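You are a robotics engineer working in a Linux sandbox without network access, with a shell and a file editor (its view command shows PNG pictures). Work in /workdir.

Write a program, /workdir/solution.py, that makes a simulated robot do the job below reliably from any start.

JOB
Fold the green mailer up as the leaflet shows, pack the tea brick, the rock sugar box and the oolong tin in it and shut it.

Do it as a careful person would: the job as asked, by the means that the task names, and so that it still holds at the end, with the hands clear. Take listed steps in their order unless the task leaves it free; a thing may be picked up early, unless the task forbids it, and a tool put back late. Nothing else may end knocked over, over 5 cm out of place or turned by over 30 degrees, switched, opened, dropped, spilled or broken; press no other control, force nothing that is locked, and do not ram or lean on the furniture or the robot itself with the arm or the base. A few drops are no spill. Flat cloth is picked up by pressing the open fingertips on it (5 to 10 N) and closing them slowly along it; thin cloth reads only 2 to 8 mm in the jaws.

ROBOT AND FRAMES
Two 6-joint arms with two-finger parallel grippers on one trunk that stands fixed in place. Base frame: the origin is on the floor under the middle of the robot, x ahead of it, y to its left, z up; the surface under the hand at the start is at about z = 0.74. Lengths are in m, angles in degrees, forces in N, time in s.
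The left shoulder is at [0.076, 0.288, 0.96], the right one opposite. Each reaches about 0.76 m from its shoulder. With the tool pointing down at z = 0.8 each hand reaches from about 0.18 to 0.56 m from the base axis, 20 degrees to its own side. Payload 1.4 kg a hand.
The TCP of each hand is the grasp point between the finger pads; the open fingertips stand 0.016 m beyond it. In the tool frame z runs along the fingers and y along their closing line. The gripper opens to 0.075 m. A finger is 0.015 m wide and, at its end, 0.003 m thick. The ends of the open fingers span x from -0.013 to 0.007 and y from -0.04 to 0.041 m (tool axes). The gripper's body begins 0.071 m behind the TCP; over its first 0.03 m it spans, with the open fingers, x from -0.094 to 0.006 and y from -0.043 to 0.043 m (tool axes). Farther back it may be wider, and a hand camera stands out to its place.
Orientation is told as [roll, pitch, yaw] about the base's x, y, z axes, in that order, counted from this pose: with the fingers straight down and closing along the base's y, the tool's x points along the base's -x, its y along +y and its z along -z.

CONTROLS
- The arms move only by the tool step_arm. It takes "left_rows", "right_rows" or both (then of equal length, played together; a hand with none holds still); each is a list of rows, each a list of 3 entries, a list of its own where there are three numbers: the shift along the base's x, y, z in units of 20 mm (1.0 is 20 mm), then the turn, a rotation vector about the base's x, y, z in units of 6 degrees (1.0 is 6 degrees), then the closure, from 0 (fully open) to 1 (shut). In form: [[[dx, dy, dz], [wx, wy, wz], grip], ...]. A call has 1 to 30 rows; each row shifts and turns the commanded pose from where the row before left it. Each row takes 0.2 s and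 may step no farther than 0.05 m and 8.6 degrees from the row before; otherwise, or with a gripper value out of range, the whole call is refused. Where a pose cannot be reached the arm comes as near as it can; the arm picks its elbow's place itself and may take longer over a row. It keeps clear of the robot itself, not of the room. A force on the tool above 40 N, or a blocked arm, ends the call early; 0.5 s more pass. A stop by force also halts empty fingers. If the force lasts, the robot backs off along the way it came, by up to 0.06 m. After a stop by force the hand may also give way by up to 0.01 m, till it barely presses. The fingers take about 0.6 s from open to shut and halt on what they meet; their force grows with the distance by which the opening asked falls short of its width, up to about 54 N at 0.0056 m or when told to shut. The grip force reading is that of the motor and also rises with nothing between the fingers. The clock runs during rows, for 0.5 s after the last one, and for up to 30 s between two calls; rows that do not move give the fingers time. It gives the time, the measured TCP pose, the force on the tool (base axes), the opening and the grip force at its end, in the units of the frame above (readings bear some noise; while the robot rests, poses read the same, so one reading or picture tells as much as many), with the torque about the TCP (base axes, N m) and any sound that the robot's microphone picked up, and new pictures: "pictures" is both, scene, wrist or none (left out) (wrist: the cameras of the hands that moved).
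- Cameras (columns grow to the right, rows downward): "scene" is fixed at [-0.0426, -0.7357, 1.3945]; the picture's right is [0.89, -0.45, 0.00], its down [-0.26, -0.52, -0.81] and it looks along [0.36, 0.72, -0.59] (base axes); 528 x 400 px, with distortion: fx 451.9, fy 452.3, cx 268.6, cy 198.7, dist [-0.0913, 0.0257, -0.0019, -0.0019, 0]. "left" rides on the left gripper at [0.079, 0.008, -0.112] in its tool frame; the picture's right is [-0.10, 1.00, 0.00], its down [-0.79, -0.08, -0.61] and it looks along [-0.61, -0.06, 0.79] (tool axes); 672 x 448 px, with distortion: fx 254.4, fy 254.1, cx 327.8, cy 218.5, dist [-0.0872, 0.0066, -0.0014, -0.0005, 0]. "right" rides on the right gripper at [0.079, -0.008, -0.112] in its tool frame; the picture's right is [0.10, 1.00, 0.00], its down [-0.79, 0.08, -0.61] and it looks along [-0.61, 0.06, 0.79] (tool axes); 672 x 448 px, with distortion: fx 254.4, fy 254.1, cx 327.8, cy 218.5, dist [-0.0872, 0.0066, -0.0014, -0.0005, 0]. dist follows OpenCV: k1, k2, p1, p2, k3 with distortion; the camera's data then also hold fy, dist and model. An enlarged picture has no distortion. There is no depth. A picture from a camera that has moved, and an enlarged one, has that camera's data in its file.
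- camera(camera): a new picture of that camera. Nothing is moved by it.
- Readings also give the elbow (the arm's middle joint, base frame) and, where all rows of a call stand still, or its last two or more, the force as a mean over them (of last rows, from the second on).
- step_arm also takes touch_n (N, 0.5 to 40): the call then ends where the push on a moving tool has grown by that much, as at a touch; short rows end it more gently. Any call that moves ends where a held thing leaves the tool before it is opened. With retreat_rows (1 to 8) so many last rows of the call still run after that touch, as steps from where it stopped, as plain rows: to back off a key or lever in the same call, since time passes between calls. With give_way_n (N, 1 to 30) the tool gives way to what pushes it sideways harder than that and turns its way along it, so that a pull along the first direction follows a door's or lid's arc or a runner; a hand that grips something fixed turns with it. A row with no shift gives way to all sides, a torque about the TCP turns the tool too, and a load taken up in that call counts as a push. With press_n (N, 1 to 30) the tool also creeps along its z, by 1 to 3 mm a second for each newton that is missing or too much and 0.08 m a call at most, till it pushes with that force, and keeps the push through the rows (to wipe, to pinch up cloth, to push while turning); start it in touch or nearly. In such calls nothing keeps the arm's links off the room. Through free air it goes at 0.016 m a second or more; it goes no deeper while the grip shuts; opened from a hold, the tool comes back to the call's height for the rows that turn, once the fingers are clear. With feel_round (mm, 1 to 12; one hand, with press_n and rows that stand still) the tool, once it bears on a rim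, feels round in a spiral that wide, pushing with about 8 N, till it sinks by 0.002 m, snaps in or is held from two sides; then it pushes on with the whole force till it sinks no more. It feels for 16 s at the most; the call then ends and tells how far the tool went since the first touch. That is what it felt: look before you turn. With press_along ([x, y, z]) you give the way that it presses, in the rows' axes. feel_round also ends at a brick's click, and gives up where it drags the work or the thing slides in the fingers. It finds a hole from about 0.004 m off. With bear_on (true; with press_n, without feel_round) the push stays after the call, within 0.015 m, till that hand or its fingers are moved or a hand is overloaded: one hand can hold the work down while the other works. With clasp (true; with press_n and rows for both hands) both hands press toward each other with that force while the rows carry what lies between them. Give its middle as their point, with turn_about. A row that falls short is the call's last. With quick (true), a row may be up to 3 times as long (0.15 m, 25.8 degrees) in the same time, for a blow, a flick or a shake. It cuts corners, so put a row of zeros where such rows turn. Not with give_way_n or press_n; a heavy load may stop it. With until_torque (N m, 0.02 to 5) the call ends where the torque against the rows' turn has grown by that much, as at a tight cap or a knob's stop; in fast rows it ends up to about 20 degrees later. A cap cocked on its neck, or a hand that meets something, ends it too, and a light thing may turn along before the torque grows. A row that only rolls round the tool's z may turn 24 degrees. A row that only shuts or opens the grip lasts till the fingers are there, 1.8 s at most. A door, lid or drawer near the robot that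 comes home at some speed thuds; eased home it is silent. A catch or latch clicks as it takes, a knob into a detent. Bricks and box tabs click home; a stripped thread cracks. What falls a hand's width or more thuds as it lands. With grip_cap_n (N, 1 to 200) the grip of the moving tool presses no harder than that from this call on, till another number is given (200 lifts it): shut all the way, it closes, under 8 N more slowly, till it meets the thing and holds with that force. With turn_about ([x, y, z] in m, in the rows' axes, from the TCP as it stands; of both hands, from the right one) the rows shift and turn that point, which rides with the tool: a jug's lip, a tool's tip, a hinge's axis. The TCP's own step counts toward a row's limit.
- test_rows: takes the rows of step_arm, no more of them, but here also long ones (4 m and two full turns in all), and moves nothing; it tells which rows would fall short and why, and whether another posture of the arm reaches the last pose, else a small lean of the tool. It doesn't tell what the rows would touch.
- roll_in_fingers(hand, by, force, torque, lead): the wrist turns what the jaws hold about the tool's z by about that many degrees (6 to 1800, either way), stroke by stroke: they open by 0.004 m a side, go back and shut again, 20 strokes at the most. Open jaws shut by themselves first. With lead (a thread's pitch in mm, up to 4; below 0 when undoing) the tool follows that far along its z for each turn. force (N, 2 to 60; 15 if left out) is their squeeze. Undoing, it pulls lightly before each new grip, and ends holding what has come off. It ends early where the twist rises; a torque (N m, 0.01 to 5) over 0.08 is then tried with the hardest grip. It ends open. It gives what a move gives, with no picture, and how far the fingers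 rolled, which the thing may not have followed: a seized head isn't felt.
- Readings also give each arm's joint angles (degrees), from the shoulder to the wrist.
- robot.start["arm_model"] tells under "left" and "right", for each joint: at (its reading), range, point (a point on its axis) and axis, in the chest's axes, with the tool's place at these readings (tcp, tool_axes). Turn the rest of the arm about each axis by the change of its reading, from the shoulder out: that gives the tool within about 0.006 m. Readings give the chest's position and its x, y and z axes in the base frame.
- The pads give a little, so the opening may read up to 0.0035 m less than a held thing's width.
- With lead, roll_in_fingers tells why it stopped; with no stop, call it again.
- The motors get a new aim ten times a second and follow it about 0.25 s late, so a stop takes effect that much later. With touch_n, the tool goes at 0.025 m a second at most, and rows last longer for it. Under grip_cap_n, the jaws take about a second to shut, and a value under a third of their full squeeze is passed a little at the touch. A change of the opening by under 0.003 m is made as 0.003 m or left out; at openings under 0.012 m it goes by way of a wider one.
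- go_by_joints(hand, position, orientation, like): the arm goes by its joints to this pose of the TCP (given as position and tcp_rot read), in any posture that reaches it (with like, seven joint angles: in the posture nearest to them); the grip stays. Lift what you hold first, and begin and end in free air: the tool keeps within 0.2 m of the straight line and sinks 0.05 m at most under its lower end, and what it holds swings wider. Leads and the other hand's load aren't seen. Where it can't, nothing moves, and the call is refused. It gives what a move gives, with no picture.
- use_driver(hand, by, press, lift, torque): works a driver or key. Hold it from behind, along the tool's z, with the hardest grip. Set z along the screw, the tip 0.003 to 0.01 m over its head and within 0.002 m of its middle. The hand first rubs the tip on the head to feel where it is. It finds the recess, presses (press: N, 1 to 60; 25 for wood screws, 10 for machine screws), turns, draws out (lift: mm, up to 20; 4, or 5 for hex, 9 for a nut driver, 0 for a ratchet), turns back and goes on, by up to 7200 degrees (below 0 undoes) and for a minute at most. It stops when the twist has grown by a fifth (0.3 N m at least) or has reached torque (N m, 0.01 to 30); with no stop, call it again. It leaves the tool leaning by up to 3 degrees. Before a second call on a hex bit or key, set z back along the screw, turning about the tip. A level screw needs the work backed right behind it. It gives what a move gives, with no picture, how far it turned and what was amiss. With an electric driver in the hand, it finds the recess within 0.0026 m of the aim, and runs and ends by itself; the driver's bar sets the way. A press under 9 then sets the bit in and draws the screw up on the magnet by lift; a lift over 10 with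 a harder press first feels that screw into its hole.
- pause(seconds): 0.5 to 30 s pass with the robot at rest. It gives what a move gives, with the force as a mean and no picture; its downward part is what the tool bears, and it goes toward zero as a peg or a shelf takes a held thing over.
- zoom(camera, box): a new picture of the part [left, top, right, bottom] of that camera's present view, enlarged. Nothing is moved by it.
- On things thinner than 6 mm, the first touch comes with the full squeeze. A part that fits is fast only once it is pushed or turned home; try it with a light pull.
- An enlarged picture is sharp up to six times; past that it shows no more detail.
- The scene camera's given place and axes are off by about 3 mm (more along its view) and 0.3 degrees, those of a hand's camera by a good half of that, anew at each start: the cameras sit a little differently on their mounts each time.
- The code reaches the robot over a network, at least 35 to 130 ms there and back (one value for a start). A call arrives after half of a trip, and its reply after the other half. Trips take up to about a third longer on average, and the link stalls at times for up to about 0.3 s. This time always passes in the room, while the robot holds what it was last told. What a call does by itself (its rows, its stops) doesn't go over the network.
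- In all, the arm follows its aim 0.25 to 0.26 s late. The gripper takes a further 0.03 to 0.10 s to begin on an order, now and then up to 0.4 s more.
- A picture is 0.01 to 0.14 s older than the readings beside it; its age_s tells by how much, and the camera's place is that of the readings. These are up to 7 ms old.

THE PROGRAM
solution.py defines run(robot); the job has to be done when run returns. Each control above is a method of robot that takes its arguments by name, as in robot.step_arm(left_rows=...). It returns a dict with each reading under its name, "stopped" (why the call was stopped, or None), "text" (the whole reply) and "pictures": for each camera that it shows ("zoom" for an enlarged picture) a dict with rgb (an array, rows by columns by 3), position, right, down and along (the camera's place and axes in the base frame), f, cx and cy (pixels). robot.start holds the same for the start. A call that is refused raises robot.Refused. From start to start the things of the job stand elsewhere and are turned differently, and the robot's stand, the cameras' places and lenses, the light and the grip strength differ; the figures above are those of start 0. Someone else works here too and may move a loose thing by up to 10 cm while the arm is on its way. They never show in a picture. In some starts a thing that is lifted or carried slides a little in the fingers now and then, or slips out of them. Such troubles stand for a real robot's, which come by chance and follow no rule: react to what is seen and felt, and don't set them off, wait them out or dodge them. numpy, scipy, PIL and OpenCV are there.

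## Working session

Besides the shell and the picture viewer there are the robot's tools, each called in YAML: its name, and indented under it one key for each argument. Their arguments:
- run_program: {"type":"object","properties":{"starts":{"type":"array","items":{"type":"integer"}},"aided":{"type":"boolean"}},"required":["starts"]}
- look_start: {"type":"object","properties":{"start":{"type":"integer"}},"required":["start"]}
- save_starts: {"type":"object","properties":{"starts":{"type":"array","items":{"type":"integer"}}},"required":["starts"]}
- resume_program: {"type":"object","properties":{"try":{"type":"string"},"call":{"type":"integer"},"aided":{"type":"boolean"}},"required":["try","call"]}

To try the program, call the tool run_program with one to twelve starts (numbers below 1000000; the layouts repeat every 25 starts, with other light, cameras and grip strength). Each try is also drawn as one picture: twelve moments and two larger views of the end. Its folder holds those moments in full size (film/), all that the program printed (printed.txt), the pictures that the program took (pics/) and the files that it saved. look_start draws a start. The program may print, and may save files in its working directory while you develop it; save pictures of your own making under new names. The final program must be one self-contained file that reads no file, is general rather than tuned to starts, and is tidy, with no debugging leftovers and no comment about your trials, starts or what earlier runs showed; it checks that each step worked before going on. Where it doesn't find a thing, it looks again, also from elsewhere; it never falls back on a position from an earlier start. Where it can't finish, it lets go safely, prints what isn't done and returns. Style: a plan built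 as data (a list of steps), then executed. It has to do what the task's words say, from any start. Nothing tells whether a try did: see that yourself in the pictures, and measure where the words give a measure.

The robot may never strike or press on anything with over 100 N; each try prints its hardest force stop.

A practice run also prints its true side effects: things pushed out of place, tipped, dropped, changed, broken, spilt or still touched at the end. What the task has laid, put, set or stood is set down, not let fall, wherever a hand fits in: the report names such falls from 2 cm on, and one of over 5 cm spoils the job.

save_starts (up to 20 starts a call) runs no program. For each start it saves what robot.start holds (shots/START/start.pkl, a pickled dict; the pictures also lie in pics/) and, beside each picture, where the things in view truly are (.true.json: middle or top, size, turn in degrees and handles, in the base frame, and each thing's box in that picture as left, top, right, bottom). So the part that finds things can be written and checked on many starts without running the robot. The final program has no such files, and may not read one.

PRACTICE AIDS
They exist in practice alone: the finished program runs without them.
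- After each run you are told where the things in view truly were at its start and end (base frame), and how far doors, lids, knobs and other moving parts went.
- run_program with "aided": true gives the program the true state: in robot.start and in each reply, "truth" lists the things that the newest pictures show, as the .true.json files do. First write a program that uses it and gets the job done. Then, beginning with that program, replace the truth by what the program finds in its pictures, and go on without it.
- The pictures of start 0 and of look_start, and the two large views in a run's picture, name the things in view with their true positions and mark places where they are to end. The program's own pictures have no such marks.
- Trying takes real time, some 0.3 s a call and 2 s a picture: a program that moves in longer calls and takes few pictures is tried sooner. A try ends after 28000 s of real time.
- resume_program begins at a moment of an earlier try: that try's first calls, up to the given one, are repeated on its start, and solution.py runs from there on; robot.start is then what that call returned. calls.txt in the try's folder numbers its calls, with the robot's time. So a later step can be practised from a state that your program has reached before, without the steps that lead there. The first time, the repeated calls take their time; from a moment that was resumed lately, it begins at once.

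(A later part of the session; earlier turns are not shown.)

run_program:
  starts: [201,203,205,209,211,213,214,215,216,217]
  aided: false

```text
start 201: the program ran to its end; ended at 1356 s after 576 calls; force stops 1, the hardest at 40 N; side effects: none; picture: runs/079_start201/film.png
truly, at the start (base frame, m): green mailer middle [0.44, -0.079, 0.741], turned 1.0 degrees; tea brick middle [0.369, -0.382, 0.749], turned -7.0 degrees; green mailer inside top [0.44, -0.075, 0.743], turned 1.0 degrees; rock sugar box middle [0.478, -0.285, 0.75], turned -161.0 degrees; oolong tin middle [0.355, 0.316, 0.75], turned 75.0 degrees; green mailer left back ear middle [0.318, 0.006, 0.741], turned to 0.0 degrees (shut 90.0, open 0.0); green mailer left lid wing middle [0.33, 0.096, 0.741], turned to 0.0 degrees (shut 90.0, open 0.0); green mailer left wall top middle [0.28, -0.081, 0.741], turned to 0.0 degrees (shut 90.0, open 0.0); green mailer left inner wall middle [0.249, -0.081, 0.741], turned to 0.0 degrees (shut 90.0, open 0.0); green mailer left front ear middle [0.32, -0.167, 0.741], turned to -0.0 degrees (shut 90.0, open 0.0); green mailer left outer wall middle [0.313, -0.08, 0.741], turned to -0.0 degrees (shut 90.0, open 0.0); green mailer front wall middle [0.441, -0.167, 0.741], turned to 0.0 degrees (shut 90.0, open 0.0); green mailer back wall middle [0.439, 0.009, 0.741], turned to -0.0 degrees (shut 90.0, open 0.0); green mailer lid middle [0.438, 0.096, 0.741], turned to -0.0 degrees (shut 90.0, open 0.0); green mailer tuck flap middle [0.437, 0.178, 0.741], turned to -0.0 degrees (shut 90.0, open 0.0); green mailer right front ear middle [0.562, -0.164, 0.741], turned to -0.0 degrees (shut 90.0, open 0.0)
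truly, at the end (base frame, m): green mailer left wall top middle [0.435, 0.099, 0.799], turned to 92.9 degrees (shut 90.0, open 0.0); green mailer right wall top middle [0.452, -0.091, 0.799], turned to 91.5 degrees (shut 90.0, open 0.0); green mailer left outer wall middle [0.434, 0.102, 0.771], turned to 89.5 degrees (shut 90.0, open 0.0); green mailer right outer wall middle [0.452, -0.094, 0.771], turned to 89.5 degrees (shut 90.0, open 0.0); green mailer left lid wing middle [0.435, 0.091, 0.776], turned to 88.9 degrees (shut 90.0, open 0.0); green mailer left inner wall middle [0.435, 0.095, 0.771], turned to 86.3 degrees (shut 90.0, open 0.0); green mailer right inner wall middle [0.451, -0.087, 0.771], turned to 87.8 degrees (shut 90.0, open 0.0); green mailer lid middle [0.444, 0.004, 0.797], turned to 91.1 degrees (shut 90.0, open 0.0); green mailer front wall middle [0.384, -0.001, 0.77], turned to 89.2 degrees (shut 90.0, open 0.0)
truly, parts that move: green mailer left back ear turns from 90 (shut) to 0 (open) degrees: 0 at the start, -21 to 160.3 on the way, 89.5 at the end; green mailer left lid wing turns from 90 (shut) to 0 (open) degrees: 0 at the start, -1.7 to 93.7 on the way, 88.9 at the end; green mailer left wall top turns from 90 (shut) to 0 (open) degrees: 0 at the start, 0 to 98.8 on the way, 92.9 at the end; green mailer left inner wall turns from 90 (shut) to 0 (open) degrees: 0 at the start, 0 to 109 on the way, 86.3 at the end; green mailer left front ear turns from 90 (shut) to 0 (open) degrees: -0 at the start, -68.3 to 161.3 on the way, 89.5 at the end; green mailer left outer wall turns from 90 (shut) to 0 (open) degrees: -0 at the start, -0 to 90.5 on the way, 89.5 at the end; green mailer front wall turns from 90 (shut) to 0 (open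) degrees: 0 at the start, 0 to 158.3 on the way, 89.2 at the end; green mailer back wall turns from 90 (shut) to 0 (open) degrees: -0 at the start, -0.1 to 144 on the way, 91.3 at the end
The mailer is packed and shut.

start 203: the program ran to its end; ended at 1239 s after 527 calls; force stops 0; side effects: none; picture: runs/079_start203/film.png
truly, at the start (base frame, m): green mailer middle [0.333, -0.035, 0.741], turned -59.0 degrees; tea brick middle [0.303, -0.259, 0.749], turned -54.0 degrees; green mailer inside top [0.337, -0.033, 0.743], turned -59.0 degrees; rock sugar box middle [0.617, -0.127, 0.75], turned -76.0 degrees; oolong tin middle [0.358, 0.308, 0.75], turned 122.0 degrees; green mailer right front ear middle [0.321, -0.183, 0.741], turned to -0.0 degrees (shut 90.0, open 0.0); green mailer right outer wall middle [0.399, -0.144, 0.741], turned to -0.0 degrees (shut 90.0, open 0.0); green mailer left back ear middle [0.345, 0.114, 0.741], turned to 0.0 degrees (shut 90.0, open 0.0); green mailer right wall top middle [0.415, -0.172, 0.741], turned to 0.0 degrees (shut 90.0, open 0.0); green mailer left lid wing middle [0.428, 0.148, 0.741], turned to 0.0 degrees (shut 90.0, open 0.0); green mailer right inner wall middle [0.432, -0.199, 0.741], turned to 0.0 degrees (shut 90.0, open 0.0); green mailer left wall top middle [0.251, 0.102, 0.741], turned to 0.0 degrees (shut 90.0, open 0.0); green mailer left outer wall middle [0.268, 0.075, 0.741], turned to -0.0 degrees (shut 90.0, open 0.0); green mailer left inner wall middle [0.235, 0.13, 0.741], turned to 0.0 degrees (shut 90.0, open 0.0); green mailer front wall middle [0.258, -0.08, 0.741], turned to 0.0 degrees (shut 90.0, open 0.0); green mailer right back ear middle [0.47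, -0.094, 0.741], turned to 0.0 degrees (shut 90.0, open 0.0)
truly, at the end (base frame, m): green mailer middle [0.42, 0.005, 0.741], turned -90.0 degrees; tea brick middle [0.397, -0.157, 0.749], turned -1.0 degrees; green mailer inside top [0.424, 0.005, 0.743], turned -90.0 degrees; rock sugar box middle [0.492, -0.366, 0.75], turned 1.0 degrees; oolong tin middle [0.378, 0.376, 0.75], turned 27.0 degrees; green mailer right lid wing middle [0.48, -0.104, 0.858], turned to 0.1 degrees (shut 90.0, open 0.0); green mailer tuck flap middle [0.483, 0.005, 0.94], turned to 0.0 degrees (shut 90.0, open 0.0); green mailer left lid wing middle [0.482, 0.113, 0.858], turned to 0.0 degrees (shut 90.0, open 0.0); green mailer right wall top middle [0.419, -0.09, 0.799], turned to 91.5 degrees (shut 90.0, open 0.0); green mailer left wall top middle [0.421, 0.1, 0.799], turned to 93.4 degrees (shut 90.0, open 0.0); green mailer lid middle [0.481, 0.005, 0.857], turned to -0.5 degrees (shut 90.0, open 0.0); green mailer right outer wall middle [0.419, -0.093, 0.771], turned to 89.5 degrees (shut 90.0, open 0.0); green mailer right inner wall middle [0.419, -0.086, 0.771], turned to 87.8 degrees (shut 90.0, open 0.0); green mailer left outer wall middle [0.421, 0.104, 0.771], turned to 89.5 degrees (shut 90.0, open 0.0); green mailer left inner wall middle [0.42, 0.096, 0.771], turned to 85.8 degrees (shut 90.0, open 0.0); green mailer front wall middle [0.361, 0.006, 0.77], turned to 90.2 degrees (shut 90.0, open 0.0)
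truly, parts that move: green mailer right front ear turns from 90 (shut) to 0 (open) degrees: -0 at the start, -74.5 to 158.2 on the way, 89.5 at the end; green mailer right outer wall turns from 90 (shut) to 0 (open) degrees: -0 at the start, -0 to 90.5 on the way, 89.5 at the end; green mailer left back ear turns from 90 (shut) to 0 (open) degrees: 0 at the start, -15.8 to 156.9 on the way, 89.5 at the end; green mailer right wall top turns from 90 (shut) to 0 (open) degrees: 0 at the start, 0 to 94 on the way, 91.5 at the end; green mailer left lid wing turns from 90 (shut) to 0 (open) degrees: 0 at the start, 0 to 0 on the way, 0 at the end; green mailer right inner wall turns from 90 (shut) to 0 (open) degrees: 0 at the start, 0 to 111.6 on the way, 87.8 at the end; green mailer left wall top turns from 90 (shut) to 0 (open) degrees: 0 at the start, 0 to 98.5 on the way, 93.4 at the end; green mailer left outer wall turns from 90 (shut) to 0 (open) degrees: -0 at the start, -0 to 90.5 on the way, 89.5 at the end
set aside what is in the way: the rock sugar box isn't in the jaws
pack the tea brick: the arm stopped: stopped in row 17 (right hand): the held thing left the tool; the commanded pose is now the measured one
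pack the tea brick: the arm stopped: stopped in row 12 (right hand): the held thing left the tool; the commanded pose is now the measured one
pack the tea brick: the arm stopped: stopped in row 9 (right hand): the held thing left the tool; the commanded pose is now the measured one
Not done: pack the tea brick; pack the rock sugar box; pack the oolong tin; tuck the lid's wings in; bend the flap; tuck the flap in; press the lid home

start 205: the program ran to its end; ended at 1581 s after 699 calls; force stops 0; side effects: none; picture: runs/079_start205/film.png
truly, at the start (base frame, m): green mailer middle [0.377, -0.043, 0.741], turned -78.0 degrees; tea brick middle [0.302, -0.269, 0.749], turned 37.0 degrees; green mailer inside top [0.381, -0.043, 0.743], turned -78.0 degrees; rock sugar box middle [0.48, -0.301, 0.75], turned -15.0 degrees; oolong tin middle [0.312, 0.277, 0.75], turned 112.0 degrees; green mailer left front ear middle [0.268, 0.058, 0.741], turned to -0.0 degrees (shut 90.0, open 0.0); green mailer right front ear middle [0.317, -0.179, 0.741], turned to -0.0 degrees (shut 90.0, open 0.0); green mailer left outer wall middle [0.351, 0.082, 0.741], turned to -0.0 degrees (shut 90.0, open 0.0); green mailer left wall top middle [0.345, 0.113, 0.741], turned to 0.0 degrees (shut 90.0, open 0.0); green mailer left inner wall middle [0.338, 0.144, 0.741], turned to 0.0 degrees (shut 90.0, open 0.0); green mailer front wall middle [0.291, -0.061, 0.741], turned to 0.0 degrees (shut 90.0, open 0.0); green mailer right outer wall middle [0.403, -0.168, 0.741], turned to -0.0 degrees (shut 90.0, open 0.0); green mailer right wall top middle [0.41, -0.2, 0.741], turned to 0.0 degrees (shut 90.0, open 0.0); green mailer right inner wall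 middle [0.416, -0.231, 0.741], turned to 0.0 degrees (shut 90.0, open 0.0); green mailer left back ear middle [0.438, 0.093, 0.741], turned to 0.0 degrees (shut 90.0, open 0.0); green mailer right back ear middle [0.487, -0.144, 0.741], turned to 0.0 degrees (shut 90.0, open 0.0)
truly, at the end (base frame, m): green mailer left wall top middle [0.416, 0.095, 0.799], turned to 93.6 degrees (shut 90.0, open 0.0); green mailer right wall top middle [0.424, -0.095, 0.799], turned to 91.3 degrees (shut 90.0, open 0.0); green mailer left outer wall middle [0.416, 0.099, 0.771], turned to 89.5 degrees (shut 90.0, open 0.0); green mailer right outer wall middle [0.424, -0.098, 0.771], turned to 89.5 degrees (shut 90.0, open 0.0); green mailer left lid wing middle [0.416, 0.088, 0.776], turned to 88.9 degrees (shut 90.0, open 0.0); green mailer left inner wall middle [0.416, 0.092, 0.771], turned to 85.7 degrees (shut 90.0, open 0.0); green mailer right lid wing middle [0.424, -0.087, 0.776], turned to 88.9 degrees (shut 90.0, open 0.0); green mailer right inner wall middle [0.424, -0.091, 0.771], turned to 88.0 degrees (shut 90.0, open 0.0); green mailer lid middle [0.42, 0.0, 0.797], turned to 91.1 degrees (shut 90.0, open 0.0); green mailer front wall middle [0.361, -0.002, 0.77], turned to 89.2 degrees (shut 90.0, open 0.0)
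truly, parts that move: green mailer left front ear turns from 90 (shut) to 0 (open) degrees: -0 at the start, -70.1 to 166.5 on the way, 89.5 at the end; green mailer right front ear turns from 90 (shut) to 0 (open) degrees: -0 at the start, -70.1 to 161.7 on the way, 89.5 at the end; green mailer left outer wall turns from 90 (shut) to 0 (open) degrees: -0 at the start, -0 to 90.4 on the way, 89.5 at the end; green mailer left wall top turns from 90 (shut) to 0 (open) degrees: 0 at the start, 0 to 98.2 on the way, 93.6 at the end; green mailer left inner wall turns from 90 (shut) to 0 (open) degrees: 0 at the start, 0 to 102.8 on the way, 85.7 at the end; green mailer front wall turns from 90 (shut) to 0 (open) degrees: 0 at the start, 0 to 158.6 on the way, 89.2 at the end; green mailer right outer wall turns from 90 (shut) to 0 (open) degrees: -0 at the start, -0 to 90.5 on the way, 89.5 at the end; green mailer right wall top turns from 90 (shut) to 0 (open) degrees: 0 at the start, 0 to 93.9 on the way, 91.3 at the end
pack the tea brick: the arm stopped: stopped in row 1 (right hand): the held thing left the tool; the commanded pose is now the measured one
pack the rock sugar box: the arm stopped: stopped in row 17 (right hand): the held thing left the tool; the commanded pose is now the measured one
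The mailer is packed and shut.

start 209: the program ran to its end; ended at 1408 s after 579 calls; force stops 0; side effects: none; picture: runs/079_start209/film.png
truly, at the start (base frame, m): green mailer middle [0.407, -0.121, 0.741], turned 46.0 degrees; tea brick middle [0.253, -0.483, 0.749], turned 114.0 degrees; green mailer inside top [0.404, -0.119, 0.743], turned 46.0 degrees; rock sugar box middle [0.342, -0.539, 0.75], turned -129.0 degrees; oolong tin middle [0.388, 0.177, 0.75], turned 48.0 degrees; green mailer left inner wall middle [0.274, -0.26, 0.741], turned to 0.0 degrees (shut 90.0, open 0.0); green mailer left wall top middle [0.296, -0.237, 0.741], turned to 0.0 degrees (shut 90.0, open 0.0); green mailer left outer wall middle [0.319, -0.213, 0.741], turned to -0.0 degrees (shut 90.0, open 0.0); green mailer left front ear middle [0.386, -0.269, 0.741], turned to -0.0 degrees (shut 90.0, open 0.0); green mailer left back ear middle [0.261, -0.149, 0.741], turned to 0.0 degrees (shut 90.0, open 0.0); green mailer left lid wing middle [0.205, -0.078, 0.741], turned to 0.0 degrees (shut 90.0, open 0.0); green mailer front wall middle [0.47, -0.182, 0.741], turned to 0.0 degrees (shut 90.0, open 0.0); green mailer right lid wing middle [0.355, 0.078, 0.741], turned to 0.0 degrees (shut 90.0, open 0.0); green mailer back wall middle [0.343, -0.06, 0.741], turned to -0.0 degrees (shut 90.0, open 0.0); green mailer tuck flap middle [0.221, 0.057, 0.741], turned to -0.0 degrees (shut 90.0, open 0.0); green mailer lid middle [0.281, -0.001, 0.741], turned to -0.0 degrees (shut 90.0, open 0.0)
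truly, at the end (base frame, m): green mailer right wall top middle [0.427, -0.109, 0.799], turned to 92.1 degrees (shut 90.0, open 0.0); green mailer left wall top middle [0.428, 0.081, 0.799], turned to 93.6 degrees (shut 90.0, open 0.0); green mailer right outer wall middle [0.427, -0.113, 0.771], turned to 89.5 degrees (shut 90.0, open 0.0); green mailer right lid wing middle [0.427, -0.102, 0.776], turned to 88.9 degrees (shut 90.0, open 0.0); green mailer right inner wall middle [0.427, -0.106, 0.771], turned to 87.2 degrees (shut 90.0, open 0.0); green mailer left outer wall middle [0.428, 0.084, 0.771], turned to 89.5 degrees (shut 90.0, open 0.0); green mailer left lid wing middle [0.428, 0.073, 0.776], turned to 88.9 degrees (shut 90.0, open 0.0); green mailer left inner wall middle [0.428, 0.077, 0.771], turned to 85.7 degrees (shut 90.0, open 0.0); green mailer lid middle [0.428, -0.014, 0.797], turned to 91.2 degrees (shut 90.0, open 0.0); green mailer front wall middle [0.368, -0.014, 0.77], turned to 89.2 degrees (shut 90.0, open 0.0)
truly, parts that move: green mailer left inner wall turns from 90 (shut) to 0 (open) degrees: 0 at the start, 0 to 103.4 on the way, 85.7 at the end; green mailer left wall top turns from 90 (shut) to 0 (open) degrees: 0 at the start, 0 to 99.1 on the way, 93.6 at the end; green mailer left outer wall turns from 90 (shut) to 0 (open) degrees: -0 at the start, -0 to 90.4 on the way, 89.5 at the end; green mailer left front ear turns from 90 (shut) to 0 (open) degrees: -0 at the start, -68.7 to 161.4 on the way, 89.5 at the end; green mailer left back ear turns from 90 (shut) to 0 (open) degrees: 0 at the start, -17.9 to 160 on the way, 89.5 at the end; green mailer left lid wing turns from 90 (shut) to 0 (open) degrees: 0 at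 the start, -0.4 to 94.7 on the way, 88.9 at the end; green mailer front wall turns from 90 (shut) to 0 (open) degrees: 0 at the start, 0 to 158.2 on the way, 89.2 at the end; green mailer right lid wing turns from 90 (shut) to 0 (open) degrees: 0 at the start, -1.9 to 91.6 on the way, 88.9 at the end
The mailer is packed and shut.

start 211: the program ran to its end; ended at 1413 s after 596 calls; force stops 0; side effects: none; picture: runs/079_start211/film.png
truly, at the start (base frame, m): green mailer middle [0.522, 0.044, 0.741], turned 131.0 degrees; tea brick middle [0.416, -0.421, 0.749], turned -141.0 degrees; green mailer inside top [0.519, 0.041, 0.743], turned 131.0 degrees; rock sugar box middle [0.409, -0.306, 0.75], turned 76.0 degrees; oolong tin middle [0.494, 0.278, 0.75], turned -25.0 degrees; green mailer tuck flap middle [0.329, -0.126, 0.741], turned to -0.0 degrees (shut 90.0, open 0.0); green mailer right back ear middle [0.377, 0.078, 0.741], turned to 0.0 degrees (shut 90.0, open 0.0); green mailer right inner wall middle [0.396, 0.188, 0.741], turned to 0.0 degrees (shut 90.0, open 0.0); green mailer right lid wing middle [0.319, 0.01, 0.741], turned to 0.0 degrees (shut 90.0, open 0.0); green mailer right wall top middle [0.417, 0.164, 0.741], turned to 0.0 degrees (shut 90.0, open 0.0); green mailer left lid wing middle [0.462, -0.153, 0.741], turned to 0.0 degrees (shut 90.0, open 0.0); green mailer right outer wall middle [0.438, 0.14, 0.741], turned to -0.0 degrees (shut 90.0, open 0.0); green mailer lid middle [0.391, -0.071, 0.741], turned to -0.0 degrees (shut 90.0, open 0.0); green mailer back wall middle [0.456, -0.014, 0.741], turned to -0.0 degrees (shut 90.0, open 0.0); green mailer right front ear middle [0.508, 0.192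, 0.741], turned to -0.0 degrees (shut 90.0, open 0.0); green mailer left back ear middle [0.537, -0.104, 0.741], turned to 0.0 degrees (shut 90.0, open 0.0)
truly, at the end (base frame, m): green mailer left wall top middle [0.418, 0.114, 0.799], turned to 93.7 degrees (shut 90.0, open 0.0); green mailer right wall top middle [0.429, -0.076, 0.799], turned to 91.9 degrees (shut 90.0, open 0.0); green mailer left outer wall middle [0.418, 0.117, 0.771], turned to 89.5 degrees (shut 90.0, open 0.0); green mailer left lid wing middle [0.419, 0.106, 0.776], turned to 88.9 degrees (shut 90.0, open 0.0); green mailer left inner wall middle [0.418, 0.11, 0.771], turned to 85.6 degrees (shut 90.0, open 0.0); green mailer right outer wall middle [0.43, -0.079, 0.771], turned to 89.5 degrees (shut 90.0, open 0.0); green mailer right lid wing middle [0.429, -0.068, 0.776], turned to 88.9 degrees (shut 90.0, open 0.0); green mailer right inner wall middle [0.429, -0.072, 0.771], turned to 87.4 degrees (shut 90.0, open 0.0); green mailer lid middle [0.424, 0.019, 0.797], turned to 91.1 degrees (shut 90.0, open 0.0); green mailer front wall middle [0.364, 0.015, 0.77], turned to 89.2 degrees (shut 90.0, open 0.0); green mailer back wall middle [0.482, 0.022, 0.771], turned to 91.2 degrees (shut 90.0, open 0.0)
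truly, parts that move: green mailer tuck flap turns from 90 (shut) to 0 (open) degrees: -0 at the start, -4 to 115.8 on the way, 88.5 at the end; green mailer right back ear turns from 90 (shut) to 0 (open) degrees: 0 at the start, -22.4 to 171.7 on the way, 89.5 at the end; green mailer right inner wall turns from 90 (shut) to 0 (open) degrees: 0 at the start, 0 to 110.1 on the way, 87.4 at the end; green mailer right lid wing turns from 90 (shut) to 0 (open) degrees: 0 at the start, -2.7 to 92.4 on the way, 88.9 at the end; green mailer right wall top turns from 90 (shut) to 0 (open) degrees: 0 at the start, 0 to 98.9 on the way, 91.9 at the end; green mailer left lid wing turns from 90 (shut) to 0 (open) degrees: 0 at the start, -0.7 to 93.8 on the way, 88.9 at the end; green mailer right outer wall turns from 90 (shut) to 0 (open) degrees: -0 at the start, -0.1 to 90.5 on the way, 89.5 at the end; green mailer lid turns from 90 (shut) to 0 (open) degrees: -0 at the start, -5.3 to 91.1 on the way, 91.1 at the end
The mailer is packed and shut.

start 213: the program ran to its end; ended at 1350 s after 553 calls; force stops 0; side effects: none; picture: runs/079_start213/film.png
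truly, at the start (base frame, m): green mailer middle [0.446, -0.067, 0.741], turned -168.0 degrees; tea brick middle [0.294, -0.229, 0.749], turned 18.0 degrees; green mailer inside top [0.447, -0.071, 0.743], turned -168.0 degrees; rock sugar box middle [0.522, -0.408, 0.75], turned -117.0 degrees; oolong tin middle [0.327, 0.201, 0.75], turned -40.0 degrees; green mailer right front ear middle [0.31, -0.008, 0.741], turned to -0.0 degrees (shut 90.0, open 0.0); green mailer right wall top middle [0.29, -0.101, 0.741], turned to 0.0 degrees (shut 90.0, open 0.0); green mailer right outer wall middle [0.322, -0.094, 0.741], turned to -0.0 degrees (shut 90.0, open 0.0); green mailer right inner wall middle [0.259, -0.108, 0.741], turned to 0.0 degrees (shut 90.0, open 0.0); green mailer front wall middle [0.428, 0.019, 0.741], turned to 0.0 degrees (shut 90.0, open 0.0); green mailer right lid wing middle [0.378, -0.261, 0.741], turned to 0.0 degrees (shut 90.0, open 0.0); green mailer right back ear middle [0.347, -0.177, 0.741], turned to 0.0 degrees (shut 90.0, open 0.0); green mailer lid middle [0.484, -0.237, 0.741], turned to -0.0 degrees (shut 90.0, open 0.0); green mailer back wall middle [0.465, -0.153, 0.741], turned to -0.0 degrees (shut 90.0, open 0.0); green mailer tuck flap middle [0.502, -0.318, 0.741], turned to -0.0 degrees (shut 90.0, open 0.0); green mailer left front ear middle [0.546, 0.044, 0.741], turned to -0.0 degrees (shut 90.0, open 0.0)
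truly, at the end (base frame, m): green mailer right wall top middle [0.437, -0.1, 0.799], turned to 91.6 degrees (shut 90.0, open 0.0); green mailer left wall top middle [0.441, 0.09, 0.799], turned to 93.2 degrees (shut 90.0, open 0.0); green mailer right outer wall middle [0.436, -0.104, 0.771], turned to 89.5 degrees (shut 90.0, open 0.0); green mailer right lid wing middle [0.437, -0.092, 0.776], turned to 88.9 degrees (shut 90.0, open 0.0); green mailer right inner wall middle [0.437, -0.096, 0.771], turned to 87.7 degrees (shut 90.0, open 0.0); green mailer left outer wall middle [0.441, 0.093, 0.771], turned to 89.5 degrees (shut 90.0, open 0.0); green mailer left lid wing middle [0.441, 0.082, 0.776], turned to 88.9 degrees (shut 90.0, open 0.0); green mailer left inner wall middle [0.441, 0.086, 0.771], turned to 86.1 degrees (shut 90.0, open 0.0); green mailer lid middle [0.439, -0.005, 0.797], turned to 91.1 degrees (shut 90.0, open 0.0); green mailer front wall middle [0.379, -0.004, 0.77], turned to 89.2 degrees (shut 90.0, open 0.0)
truly, parts that move: green mailer right front ear turns from 90 (shut) to 0 (open) degrees: -0 at the start, -75.1 to 157.1 on the way, 89.5 at the end; green mailer right wall top turns from 90 (shut) to 0 (open) degrees: 0 at the start, 0 to 98.4 on the way, 91.6 at the end; green mailer right outer wall turns from 90 (shut) to 0 (open) degrees: -0 at the start, -0 to 90.5 on the way, 89.5 at the end; green mailer right inner wall turns from 90 (shut) to 0 (open) degrees: 0 at the start, 0 to 109.1 on the way, 87.7 at the end; green mailer front wall turns from 90 (shut) to 0 (open) degrees: 0 at the start, 0 to 160.2 on the way, 89.2 at the end; green mailer right lid wing turns from 90 (shut) to 0 (open) degrees: 0 at the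 start, -1.8 to 90.7 on the way, 88.9 at the end; green mailer right back ear turns from 90 (shut) to 0 (open) degrees: 0 at the start, -13 to 165.4 on the way, 89.5 at the end; green mailer lid turns from 90 (shut) to 0 (open) degrees: -0 at the start, -3.1 to 91.1 on the way, 91.1 at the end
The mailer is packed and shut.

start 214: the program ran to its end; ended at 1439 s after 600 calls; force stops 1, the hardest at 40 N; side effects: none; picture: runs/079_start214/film.png
truly, at the start (base frame, m): green mailer middle [0.548, 0.028, 0.741], turned 107.0 degrees; tea brick middle [0.394, -0.37, 0.749], turned -131.0 degrees; green mailer inside top [0.545, 0.027, 0.743], turned 107.0 degrees; rock sugar box middle [0.568, -0.237, 0.75], turned -9.0 degrees; oolong tin middle [0.36, 0.18, 0.75], turned -128.0 degrees; green mailer right lid wing middle [0.349, 0.081, 0.741], turned to 0.0 degrees (shut 90.0, open 0.0); green mailer left lid wing middle [0.411, -0.126, 0.741], turned to 0.0 degrees (shut 90.0, open 0.0); green mailer right back ear middle [0.43, 0.119, 0.741], turned to 0.0 degrees (shut 90.0, open 0.0); green mailer lid middle [0.381, -0.022, 0.741], turned to -0.0 degrees (shut 90.0, open 0.0); green mailer tuck flap middle [0.302, -0.046, 0.741], turned to -0.0 degrees (shut 90.0, open 0.0); green mailer back wall middle [0.464, 0.003, 0.741], turned to -0.0 degrees (shut 90.0, open 0.0); green mailer left back ear middle [0.5, -0.113, 0.741], turned to 0.0 degrees (shut 90.0, open 0.0); green mailer right outer wall middle [0.512, 0.15, 0.741], turned to -0.0 degrees (shut 90.0, open 0.0); green mailer right wall top middle [0.502, 0.181, 0.741], turned to 0.0 degrees (shut 90.0, open 0.0); green mailer right inner wall middle [0.493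, 0.212, 0.741], turned to 0.0 degrees (shut 90.0, open 0.0); green mailer left wall top middle [0.595, -0.125, 0.741], turned to 0.0 degrees (shut 90.0, open 0.0)
truly, at the end (base frame, m): green mailer left wall top middle [0.428, 0.095, 0.799], turned to 93.6 degrees (shut 90.0, open 0.0); green mailer right wall top middle [0.451, -0.094, 0.799], turned to 92.3 degrees (shut 90.0, open 0.0); green mailer left outer wall middle [0.427, 0.098, 0.771], turned to 89.5 degrees (shut 90.0, open 0.0); green mailer left lid wing middle [0.429, 0.087, 0.776], turned to 88.9 degrees (shut 90.0, open 0.0); green mailer left inner wall middle [0.428, 0.091, 0.771], turned to 85.7 degrees (shut 90.0, open 0.0); green mailer right outer wall middle [0.451, -0.098, 0.771], turned to 89.5 degrees (shut 90.0, open 0.0); green mailer right lid wing middle [0.45, -0.087, 0.776], turned to 88.9 degrees (shut 90.0, open 0.0); green mailer right inner wall middle [0.45, -0.091, 0.771], turned to 87.0 degrees (shut 90.0, open 0.0); green mailer lid middle [0.44, 0.0, 0.797], turned to 91.2 degrees (shut 90.0, open 0.0); green mailer front wall middle [0.38, -0.007, 0.77], turned to 89.2 degrees (shut 90.0, open 0.0)
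truly, parts that move: green mailer right lid wing turns from 90 (shut) to 0 (open) degrees: 0 at the start, -1.9 to 92.4 on the way, 88.9 at the end; green mailer left lid wing turns from 90 (shut) to 0 (open) degrees: 0 at the start, -1.8 to 93.7 on the way, 88.9 at the end; green mailer right back ear turns from 90 (shut) to 0 (open) degrees: 0 at the start, -17.6 to 163.8 on the way, 89.5 at the end; green mailer lid turns from 90 (shut) to 0 (open) degrees: -0 at the start, -4.1 to 91.2 on the way, 91.2 at the end; green mailer tuck flap turns from 90 (shut) to 0 (open) degrees: -0 at the start, -2.4 to 130.3 on the way, 88.4 at the end; green mailer back wall turns from 90 (shut) to 0 (open) degrees: -0 at the start, -0.5 to 142.9 on the way, 91.3 at the end; green mailer left back ear turns from 90 (shut) to 0 (open) degrees: 0 at the start, -4.5 to 154.4 on the way, 89.5 at the end; green mailer right outer wall turns from 90 (shut) to 0 (open) degrees: -0 at the start, -0 to 90.5 on the way, 89.5 at the end
set aside what is in the way: the oolong tin isn't in the jaws
The mailer is packed and shut.

start 215: the program ran to its end; ended at 1460 s after 595 calls; force stops 0; side effects: none; picture: runs/079_start215/film.png
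truly, at the start (base frame, m): green mailer middle [0.461, -0.022, 0.741], turned -44.0 degrees; tea brick middle [0.34, -0.262, 0.749], turned 70.0 degrees; green mailer inside top [0.464, -0.019, 0.743], turned -44.0 degrees; rock sugar box middle [0.603, -0.291, 0.75], turned 100.0 degrees; oolong tin middle [0.339, 0.242, 0.75], turned -99.0 degrees; green mailer left inner wall middle [0.323, 0.111, 0.741], turned to 0.0 degrees (shut 90.0, open 0.0); green mailer left wall top middle [0.346, 0.089, 0.741], turned to 0.0 degrees (shut 90.0, open 0.0); green mailer left outer wall middle [0.37, 0.066, 0.741], turned to -0.0 degrees (shut 90.0, open 0.0); green mailer left front ear middle [0.314, -0.001, 0.741], turned to -0.0 degrees (shut 90.0, open 0.0); green mailer left back ear middle [0.435, 0.124, 0.741], turned to 0.0 degrees (shut 90.0, open 0.0); green mailer left lid wing middle [0.505, 0.179, 0.741], turned to 0.0 degrees (shut 90.0, open 0.0); green mailer front wall middle [0.401, -0.085, 0.741], turned to 0.0 degrees (shut 90.0, open 0.0); green mailer back wall middle [0.523, 0.041, 0.741], turned to -0.0 degrees (shut 90.0, open 0.0); green mailer right front ear middle [0.488, -0.169, 0.741], turned to -0.0 degrees (shut 90.0, open 0.0); green mailer lid middle [0.583, 0.103, 0.741], turned to -0.0 degrees (shut 90.0, open 0.0); green mailer right outer wall middle [0.553, -0.111, 0.741], turned to -0.0 degrees (shut 90.0, open 0.0)
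truly, at the end (base frame, m): green mailer left wall top middle [0.427, 0.101, 0.799], turned to 93.7 degrees (shut 90.0, open 0.0); green mailer right wall top middle [0.433, -0.09, 0.799], turned to 91.5 degrees (shut 90.0, open 0.0); green mailer left outer wall middle [0.427, 0.104, 0.771], turned to 89.5 degrees (shut 90.0, open 0.0); green mailer right outer wall middle [0.433, -0.093, 0.771], turned to 89.5 degrees (shut 90.0, open 0.0); green mailer left lid wing middle [0.427, 0.093, 0.776], turned to 88.9 degrees (shut 90.0, open 0.0); green mailer left inner wall middle [0.427, 0.097, 0.771], turned to 85.6 degrees (shut 90.0, open 0.0); green mailer right lid wing middle [0.432, -0.082, 0.776], turned to 88.9 degrees (shut 90.0, open 0.0); green mailer right inner wall middle [0.432, -0.086, 0.771], turned to 87.8 degrees (shut 90.0, open 0.0); green mailer lid middle [0.43, 0.006, 0.797], turned to 91.2 degrees (shut 90.0, open 0.0); green mailer front wall middle [0.37, 0.004, 0.77], turned to 89.2 degrees (shut 90.0, open 0.0)
truly, parts that move: green mailer left inner wall turns from 90 (shut) to 0 (open) degrees: 0 at the start, 0 to 110.6 on the way, 85.6 at the end; green mailer left wall top turns from 90 (shut) to 0 (open) degrees: 0 at the start, 0 to 99.5 on the way, 93.7 at the end; green mailer left outer wall turns from 90 (shut) to 0 (open) degrees: -0 at the start, -0 to 90.5 on the way, 89.5 at the end; green mailer left front ear turns from 90 (shut) to 0 (open) degrees: -0 at the start, -71.9 to 157.9 on the way, 89.5 at the end; green mailer left back ear turns from 90 (shut) to 0 (open) degrees: 0 at the start, -22.2 to 161 on the way, 89.5 at the end; green mailer left lid wing turns from 90 (shut) to 0 (open) degrees: 0 at the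 start, -1.4 to 93.8 on the way, 88.9 at the end; green mailer front wall turns from 90 (shut) to 0 (open) degrees: 0 at the start, 0 to 159.2 on the way, 89.2 at the end; green mailer back wall turns from 90 (shut) to 0 (open) degrees: -0 at the start, -0.8 to 144.5 on the way, 91.3 at the end
The mailer is packed and shut.

start 216: the program ran to its end; ended at 1395 s after 575 calls; force stops 0; side effects: none; picture: runs/079_start216/film.png
truly, at the start (base frame, m): green mailer middle [0.442, -0.153, 0.741], turned 155.0 degrees; tea brick middle [0.26, -0.452, 0.749], turned 82.0 degrees; green mailer inside top [0.441, -0.157, 0.743], turned 155.0 degrees; rock sugar box middle [0.539, -0.464, 0.75], turned -132.0 degrees; oolong tin middle [0.409, 0.247, 0.75], turned -137.0 degrees; green mailer tuck flap middle [0.335, -0.387, 0.741], turned to -0.0 degrees (shut 90.0, open 0.0); green mailer lid middle [0.369, -0.312, 0.741], turned to -0.0 degrees (shut 90.0, open 0.0); green mailer right inner wall middle [0.268, -0.073, 0.741], turned to 0.0 degrees (shut 90.0, open 0.0); green mailer right lid wing middle [0.271, -0.268, 0.741], turned to 0.0 degrees (shut 90.0, open 0.0); green mailer right wall top middle [0.297, -0.086, 0.741], turned to 0.0 degrees (shut 90.0, open 0.0); green mailer right front ear middle [0.369, -0.024, 0.741], turned to -0.0 degrees (shut 90.0, open 0.0); green mailer right outer wall middle [0.327, -0.1, 0.741], turned to -0.0 degrees (shut 90.0, open 0.0); green mailer back wall middle [0.406, -0.233, 0.741], turned to -0.0 degrees (shut 90.0, open 0.0); green mailer left lid wing middle [0.467, -0.358, 0.741], turned to 0.0 degrees (shut 90.0, open 0.0); green mailer right back ear middle [0.296,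 -0.181, 0.741], turned to 0.0 degrees (shut 90.0, open 0.0); green mailer left back ear middle [0.516, -0.283, 0.741], turned to 0.0 degrees (shut 90.0, open 0.0)
truly, at the end (base frame, m): green mailer left wall top middle [0.413, 0.111, 0.799], turned to 93.7 degrees (shut 90.0, open 0.0); green mailer right wall top middle [0.423, -0.079, 0.799], turned to 91.6 degrees (shut 90.0, open 0.0); green mailer left outer wall middle [0.413, 0.114, 0.771], turned to 89.5 degrees (shut 90.0, open 0.0); green mailer left lid wing middle [0.414, 0.103, 0.776], turned to 88.9 degrees (shut 90.0, open 0.0); green mailer left inner wall middle [0.413, 0.107, 0.771], turned to 85.6 degrees (shut 90.0, open 0.0); green mailer right outer wall middle [0.424, -0.083, 0.771], turned to 89.5 degrees (shut 90.0, open 0.0); green mailer right lid wing middle [0.423, -0.072, 0.776], turned to 88.9 degrees (shut 90.0, open 0.0); green mailer right inner wall middle [0.423, -0.076, 0.771], turned to 87.7 degrees (shut 90.0, open 0.0); green mailer lid middle [0.419, 0.016, 0.797], turned to 91.1 degrees (shut 90.0, open 0.0); green mailer front wall middle [0.359, 0.012, 0.77], turned to 89.2 degrees (shut 90.0, open 0.0); leaflet middle [0.787, -0.214, 0.873], turned -90.0 degrees
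truly, parts that move: green mailer tuck flap turns from 90 (shut) to 0 (open) degrees: -0 at the start, -2.2 to 115.4 on the way, 88.4 at the end; green mailer lid turns from 90 (shut) to 0 (open) degrees: -0 at the start, -3.8 to 91.2 on the way, 91.1 at the end; green mailer right inner wall turns from 90 (shut) to 0 (open) degrees: 0 at the start, 0 to 109.4 on the way, 87.7 at the end; green mailer right lid wing turns from 90 (shut) to 0 (open) degrees: 0 at the start, -3.6 to 92.2 on the way, 88.9 at the end; green mailer right wall top turns from 90 (shut) to 0 (open) degrees: 0 at the start, 0 to 99 on the way, 91.6 at the end; green mailer right front ear turns from 90 (shut) to 0 (open) degrees: -0 at the start, -73.7 to 159.6 on the way, 89.5 at the end; green mailer right outer wall turns from 90 (shut) to 0 (open) degrees: -0 at the start, -0 to 90.5 on the way, 89.5 at the end; green mailer back wall turns from 90 (shut) to 0 (open) degrees: -0 at the start, -0.7 to 142.9 on the way, 91.3 at the end
The mailer is packed and shut.

start 217: the program ran to its end; ended at 1291 s after 529 calls; force stops 0; side effects: none; picture: runs/079_start217/film.png
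truly, at the start (base frame, m): green mailer middle [0.404, -0.038, 0.741], turned -138.0 degrees; tea brick middle [0.32, -0.328, 0.749], turned 63.0 degrees; green mailer inside top [0.406, -0.041, 0.743], turned -138.0 degrees; rock sugar box middle [0.447, -0.344, 0.75], turned 16.0 degrees; oolong tin middle [0.413, 0.443, 0.75], turned -146.0 degrees; green mailer front wall middle [0.344, 0.026, 0.741], turned to 0.0 degrees (shut 90.0, open 0.0); green mailer left front ear middle [0.434, 0.107, 0.741], turned to -0.0 degrees (shut 90.0, open 0.0); green mailer right front ear middle [0.256, -0.056, 0.741], turned to -0.0 degrees (shut 90.0, open 0.0); green mailer left outer wall middle [0.498, 0.048, 0.741], turned to -0.0 degrees (shut 90.0, open 0.0); green mailer left wall top middle [0.521, 0.07, 0.741], turned to 0.0 degrees (shut 90.0, open 0.0); green mailer right outer wall middle [0.31, -0.124, 0.741], turned to -0.0 degrees (shut 90.0, open 0.0); green mailer left inner wall middle [0.545, 0.091, 0.741], turned to 0.0 degrees (shut 90.0, open 0.0); green mailer right wall top middle [0.286, -0.146, 0.741], turned to 0.0 degrees (shut 90.0, open 0.0); green mailer back wall middle [0.463, -0.103, 0.741], turned to -0.0 degrees (shut 90.0, open 0.0); green mailer left back ear middle [0.551, -0.02, 0.741], turned to 0.0 degrees (shut 90.0, open 0.0); green mailer right inner wall middle [0.262, -0.168, 0.741], turned to 0.0 degrees (shut 90.0, open 0.0)
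truly, at the end (base frame, m): green mailer left wall top middle [0.402, 0.113, 0.799], turned to 93.2 degrees (shut 90.0, open 0.0); green mailer right wall top middle [0.412, -0.077, 0.799], turned to 92.6 degrees (shut 90.0, open 0.0); green mailer left outer wall middle [0.402, 0.117, 0.771], turned to 89.5 degrees (shut 90.0, open 0.0); green mailer left lid wing middle [0.403, 0.106, 0.776], turned to 88.9 degrees (shut 90.0, open 0.0); green mailer left inner wall middle [0.403, 0.109, 0.771], turned to 86.1 degrees (shut 90.0, open 0.0); green mailer right outer wall middle [0.412, -0.08, 0.771], turned to 89.5 degrees (shut 90.0, open 0.0); green mailer right lid wing middle [0.412, -0.069, 0.776], turned to 88.9 degrees (shut 90.0, open 0.0); green mailer right inner wall middle [0.412, -0.073, 0.771], turned to 86.7 degrees (shut 90.0, open 0.0); green mailer lid middle [0.408, 0.018, 0.797], turned to 91.1 degrees (shut 90.0, open 0.0); green mailer front wall middle [0.348, 0.015, 0.77], turned to 89.2 degrees (shut 90.0, open 0.0)
truly, parts that move: green mailer front wall turns from 90 (shut) to 0 (open) degrees: 0 at the start, 0 to 158.6 on the way, 89.2 at the end; green mailer left front ear turns from 90 (shut) to 0 (open) degrees: -0 at the start, -70 to 166.2 on the way, 89.5 at the end; green mailer right front ear turns from 90 (shut) to 0 (open) degrees: -0 at the start, -70 to 160.5 on the way, 89.5 at the end; green mailer left outer wall turns from 90 (shut) to 0 (open) degrees: -0 at the start, -0 to 90.5 on the way, 89.5 at the end; green mailer left wall top turns from 90 (shut) to 0 (open) degrees: 0 at the start, 0 to 99.3 on the way, 93.2 at the end; green mailer right outer wall turns from 90 (shut) to 0 (open) degrees: -0 at the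 start, -0 to 90.5 on the way, 89.5 at the end; green mailer left inner wall turns from 90 (shut) to 0 (open) degrees: 0 at the start, 0 to 108.3 on the way, 86.1 at the end; green mailer right wall top turns from 90 (shut) to 0 (open) degrees: 0 at the start, 0 to 98.9 on the way, 92.6 at the end
The mailer is packed and shut.
```

```bash
cd /workdir; cp -r src backup/src_079; cp solution.py backup/solution_079.py; ls runs/079_start203 runs/079_start203/film; tail -100 runs/079_start203/calls.txt | cut -c1-150 | awk 'NR%1==0' | head -100
```

```text
runs/079_start203:
calls.txt
film
film.png
pics
printed.txt
solution.py

runs/079_start203/film:
00_0s.png
01_74s.png
02_124s.png
03_231s.png
04_336s.png
05_533s.png
06_617s.png
07_776s.png
08_871s.png
09_1060s.png
10_1178s.png
11_1239s.png
428 1045.1 s step_arm
429 1048.2 s step_arm
430 1049.6 s step_arm
431 1051.2 s step_arm
432 1053.6 s step_arm
433 1060.2 s step_arm
434 1061.8 s step_arm
435 1063.0 s step_arm
436 1064.5 s step_arm
437 1065.5 s step_arm
438 1072.3 s step_arm
439 1073.3 s step_arm
440 1074.3 s step_arm
441 1075.3 s step_arm
442 1076.5 s step_arm
443 1078.8 s step_arm
444 1080.6 s step_arm
445 1081.8 s step_arm
446 1084.4 s step_arm
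447 1086.4 s step_arm
448 1088.4 s step_arm
449 1089.8 s step_arm
450 1092.1 s step_arm
451 1093.1 s step_arm
452 1095.6 s step_arm
453 1097.2 s step_arm
454 1098.3 s step_arm
455 1100.9 s step_arm
456 1106.0 s step_arm
457 1107.0 s step_arm
458 1108.2 s step_arm
459 1113.8 s step_arm
460 1117.5 s step_arm
461 1117.5 s camera
462 1117.7 s camera
463 1117.8 s camera
464 1126.6 s step_arm
465 1127.6 s step_arm
466 1128.6 s step_arm
467 1129.7 s step_arm
468 1132.5 s step_arm
469 1134.3 s step_arm
470 1141.1 s step_arm
471 1142.7 s step_arm
472 1148.3 s step_arm
473 1149.3 s step_arm
474 1150.3 s step_arm
475 1151.3 s step_arm
476 1151.4 s camera
477 1153.7 s step_arm
478 1153.8 s camera
479 1155.0 s step_arm
480 1156.5 s step_arm
481 1159.9 s step_arm
482 1161.1 s step_arm
483 1165.2 s step_arm
484 1166.3 s pause
485 1167.4 s pause
486 1168.8 s step_arm
487 1170.4 s step_arm
488 1172.5 s step_arm
489 1177.7 s step_arm
490 1177.8 s camera
491 1177.9 s camera
492 1178.1 s camera
493 1182.8 s step_arm
494 1182.9 s camera
495 1188.7 s step_arm
496 1188.8 s camera
497 1190.1 s step_arm
498 1191.1 s step_arm
499 1192.2 s step_arm
500 1193.2 s step_arm
501 1194.6 s step_arm
502 1198.0 s step_arm
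503 1199.2 s step_arm
504 1202.3 s step_arm
505 1203.4 s pause
506 1204.5 s pause
507 1205.9 s step_arm
508 1208.0 s step_arm
509 1212.6 s step_arm
510 1212.7 s camera
511 1212.8 s camera
512 1213.0 s camera
513 1217.3 s step_arm
514 1217.4 s camera
515 1222.4 s step_arm
516 1222.5 s camera
517 1223.8 s step_arm
518 1224.8 s step_arm
519 1225.9 s step_arm
520 1226.9 s step_arm
521 1228.3 s step_arm
522 1231.7 s step_arm
523 1232.9 s step_arm
524 1235.6 s step_arm
525 1236.7 s pause
526 1237.8 s pause
527 1239.3 s step_arm
```

View /workdir/runs/079_start203/film.png

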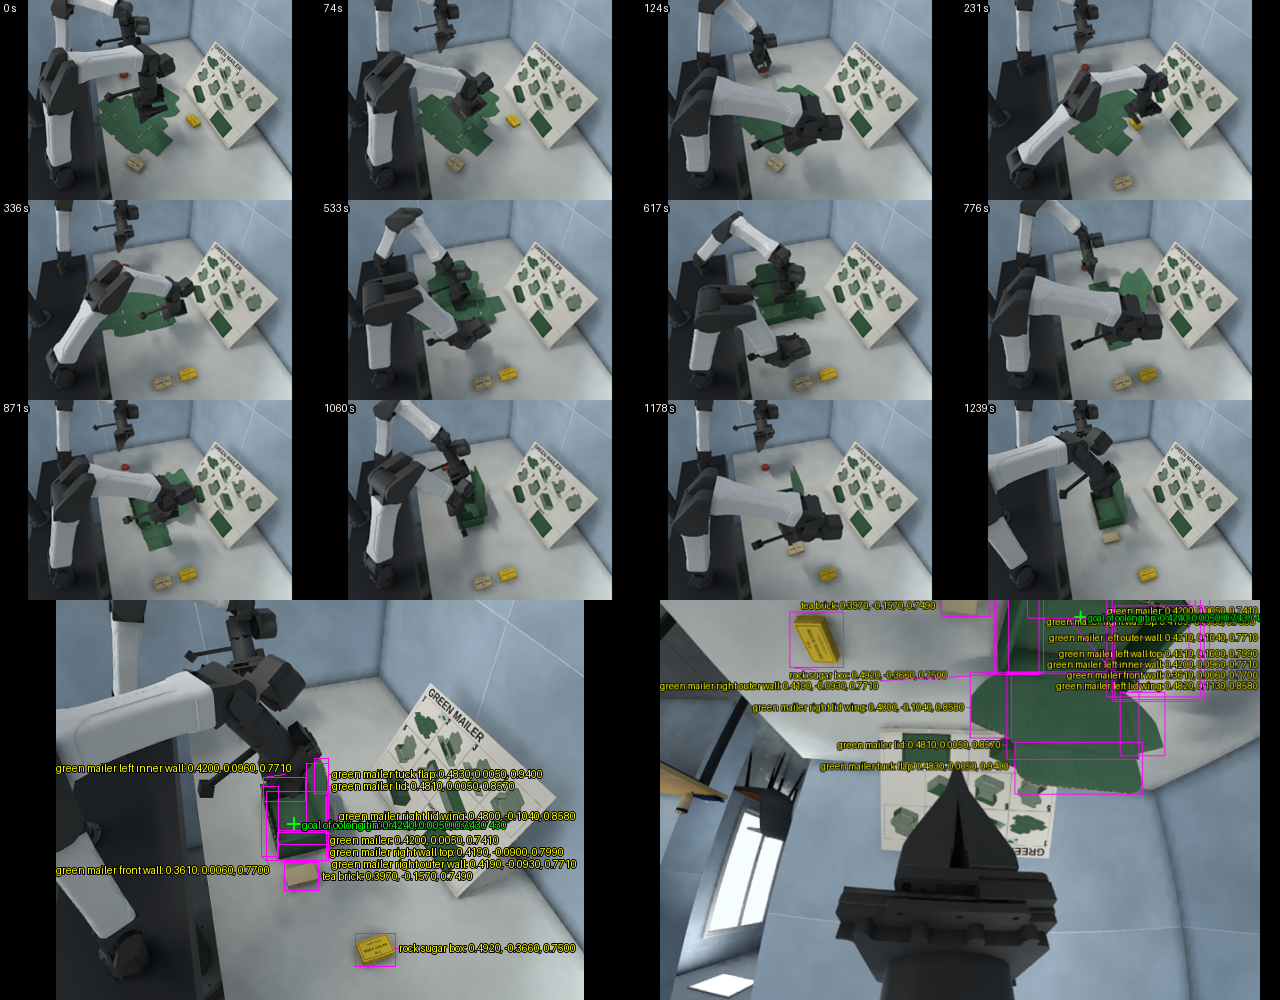

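```bash
cd /workdir; grep -H "left the tool" runs/*/printed.txt | grep -v "^[^:]*: *#" | sed 's/the arm stopped: stopped//; s/: the held thing.*//; s/runs\///; s/\/printed.txt//' | cut -c1-110; ls runs | grep -c "07[1-9]"; ls runs/079_start203/pics | tail -14
```

```text
023_start21:STOP stopped in row 5 (right hand)
057_start2:set aside what is in the way:  in row 1 (right hand)
057_start4:set aside what is in the way:  in row 10 (right hand)
058_start4:set aside what is in the way:  in row 25 (left hand)
061_start3:set aside what is in the way:  in row 1 (right hand)
061_start4:roll the right side wall over till it clicks:  in row 3 (right hand)
068_start11:set aside what is in the way:  in row 2 (right hand)
068_start11:pack the rock sugar box:  in row 3 (right hand)
071_start11:pack the tea brick:  in row 5 (right hand)
071_start17:pack the rock sugar box:  in row 5 (right hand)
071_start6:set aside what is in the way:  in row 2 (right hand)
074_start11:set aside what is in the way:  in row 10 (left hand)
074_start11:pack the tea brick:  in row 20 (right hand)
074_start17:pack the oolong tin:  in row 1 (left hand)
075_start120:pack the rock sugar box:  in row 3 (right hand)
078_start104:set aside what is in the way:  in row 11 (right hand)
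078_start2:set aside what is in the way:  in row 3 (right hand)
079_start203:pack the tea brick:  in row 17 (right hand)
079_start203:pack the tea brick:  in row 12 (right hand)
079_start203:pack the tea brick:  in row 9 (right hand)
079_start205:pack the tea brick:  in row 1 (right hand)
079_start205:pack the rock sugar box:  in row 17 (right hand)
58
545_right.json
545_right.png
547_right.json
547_right.png
561_left.json
561_left.png
562_right.json
562_right.png
563_scene.json
563_scene.png
565_right.json
565_right.png
567_right.json
567_right.png
```

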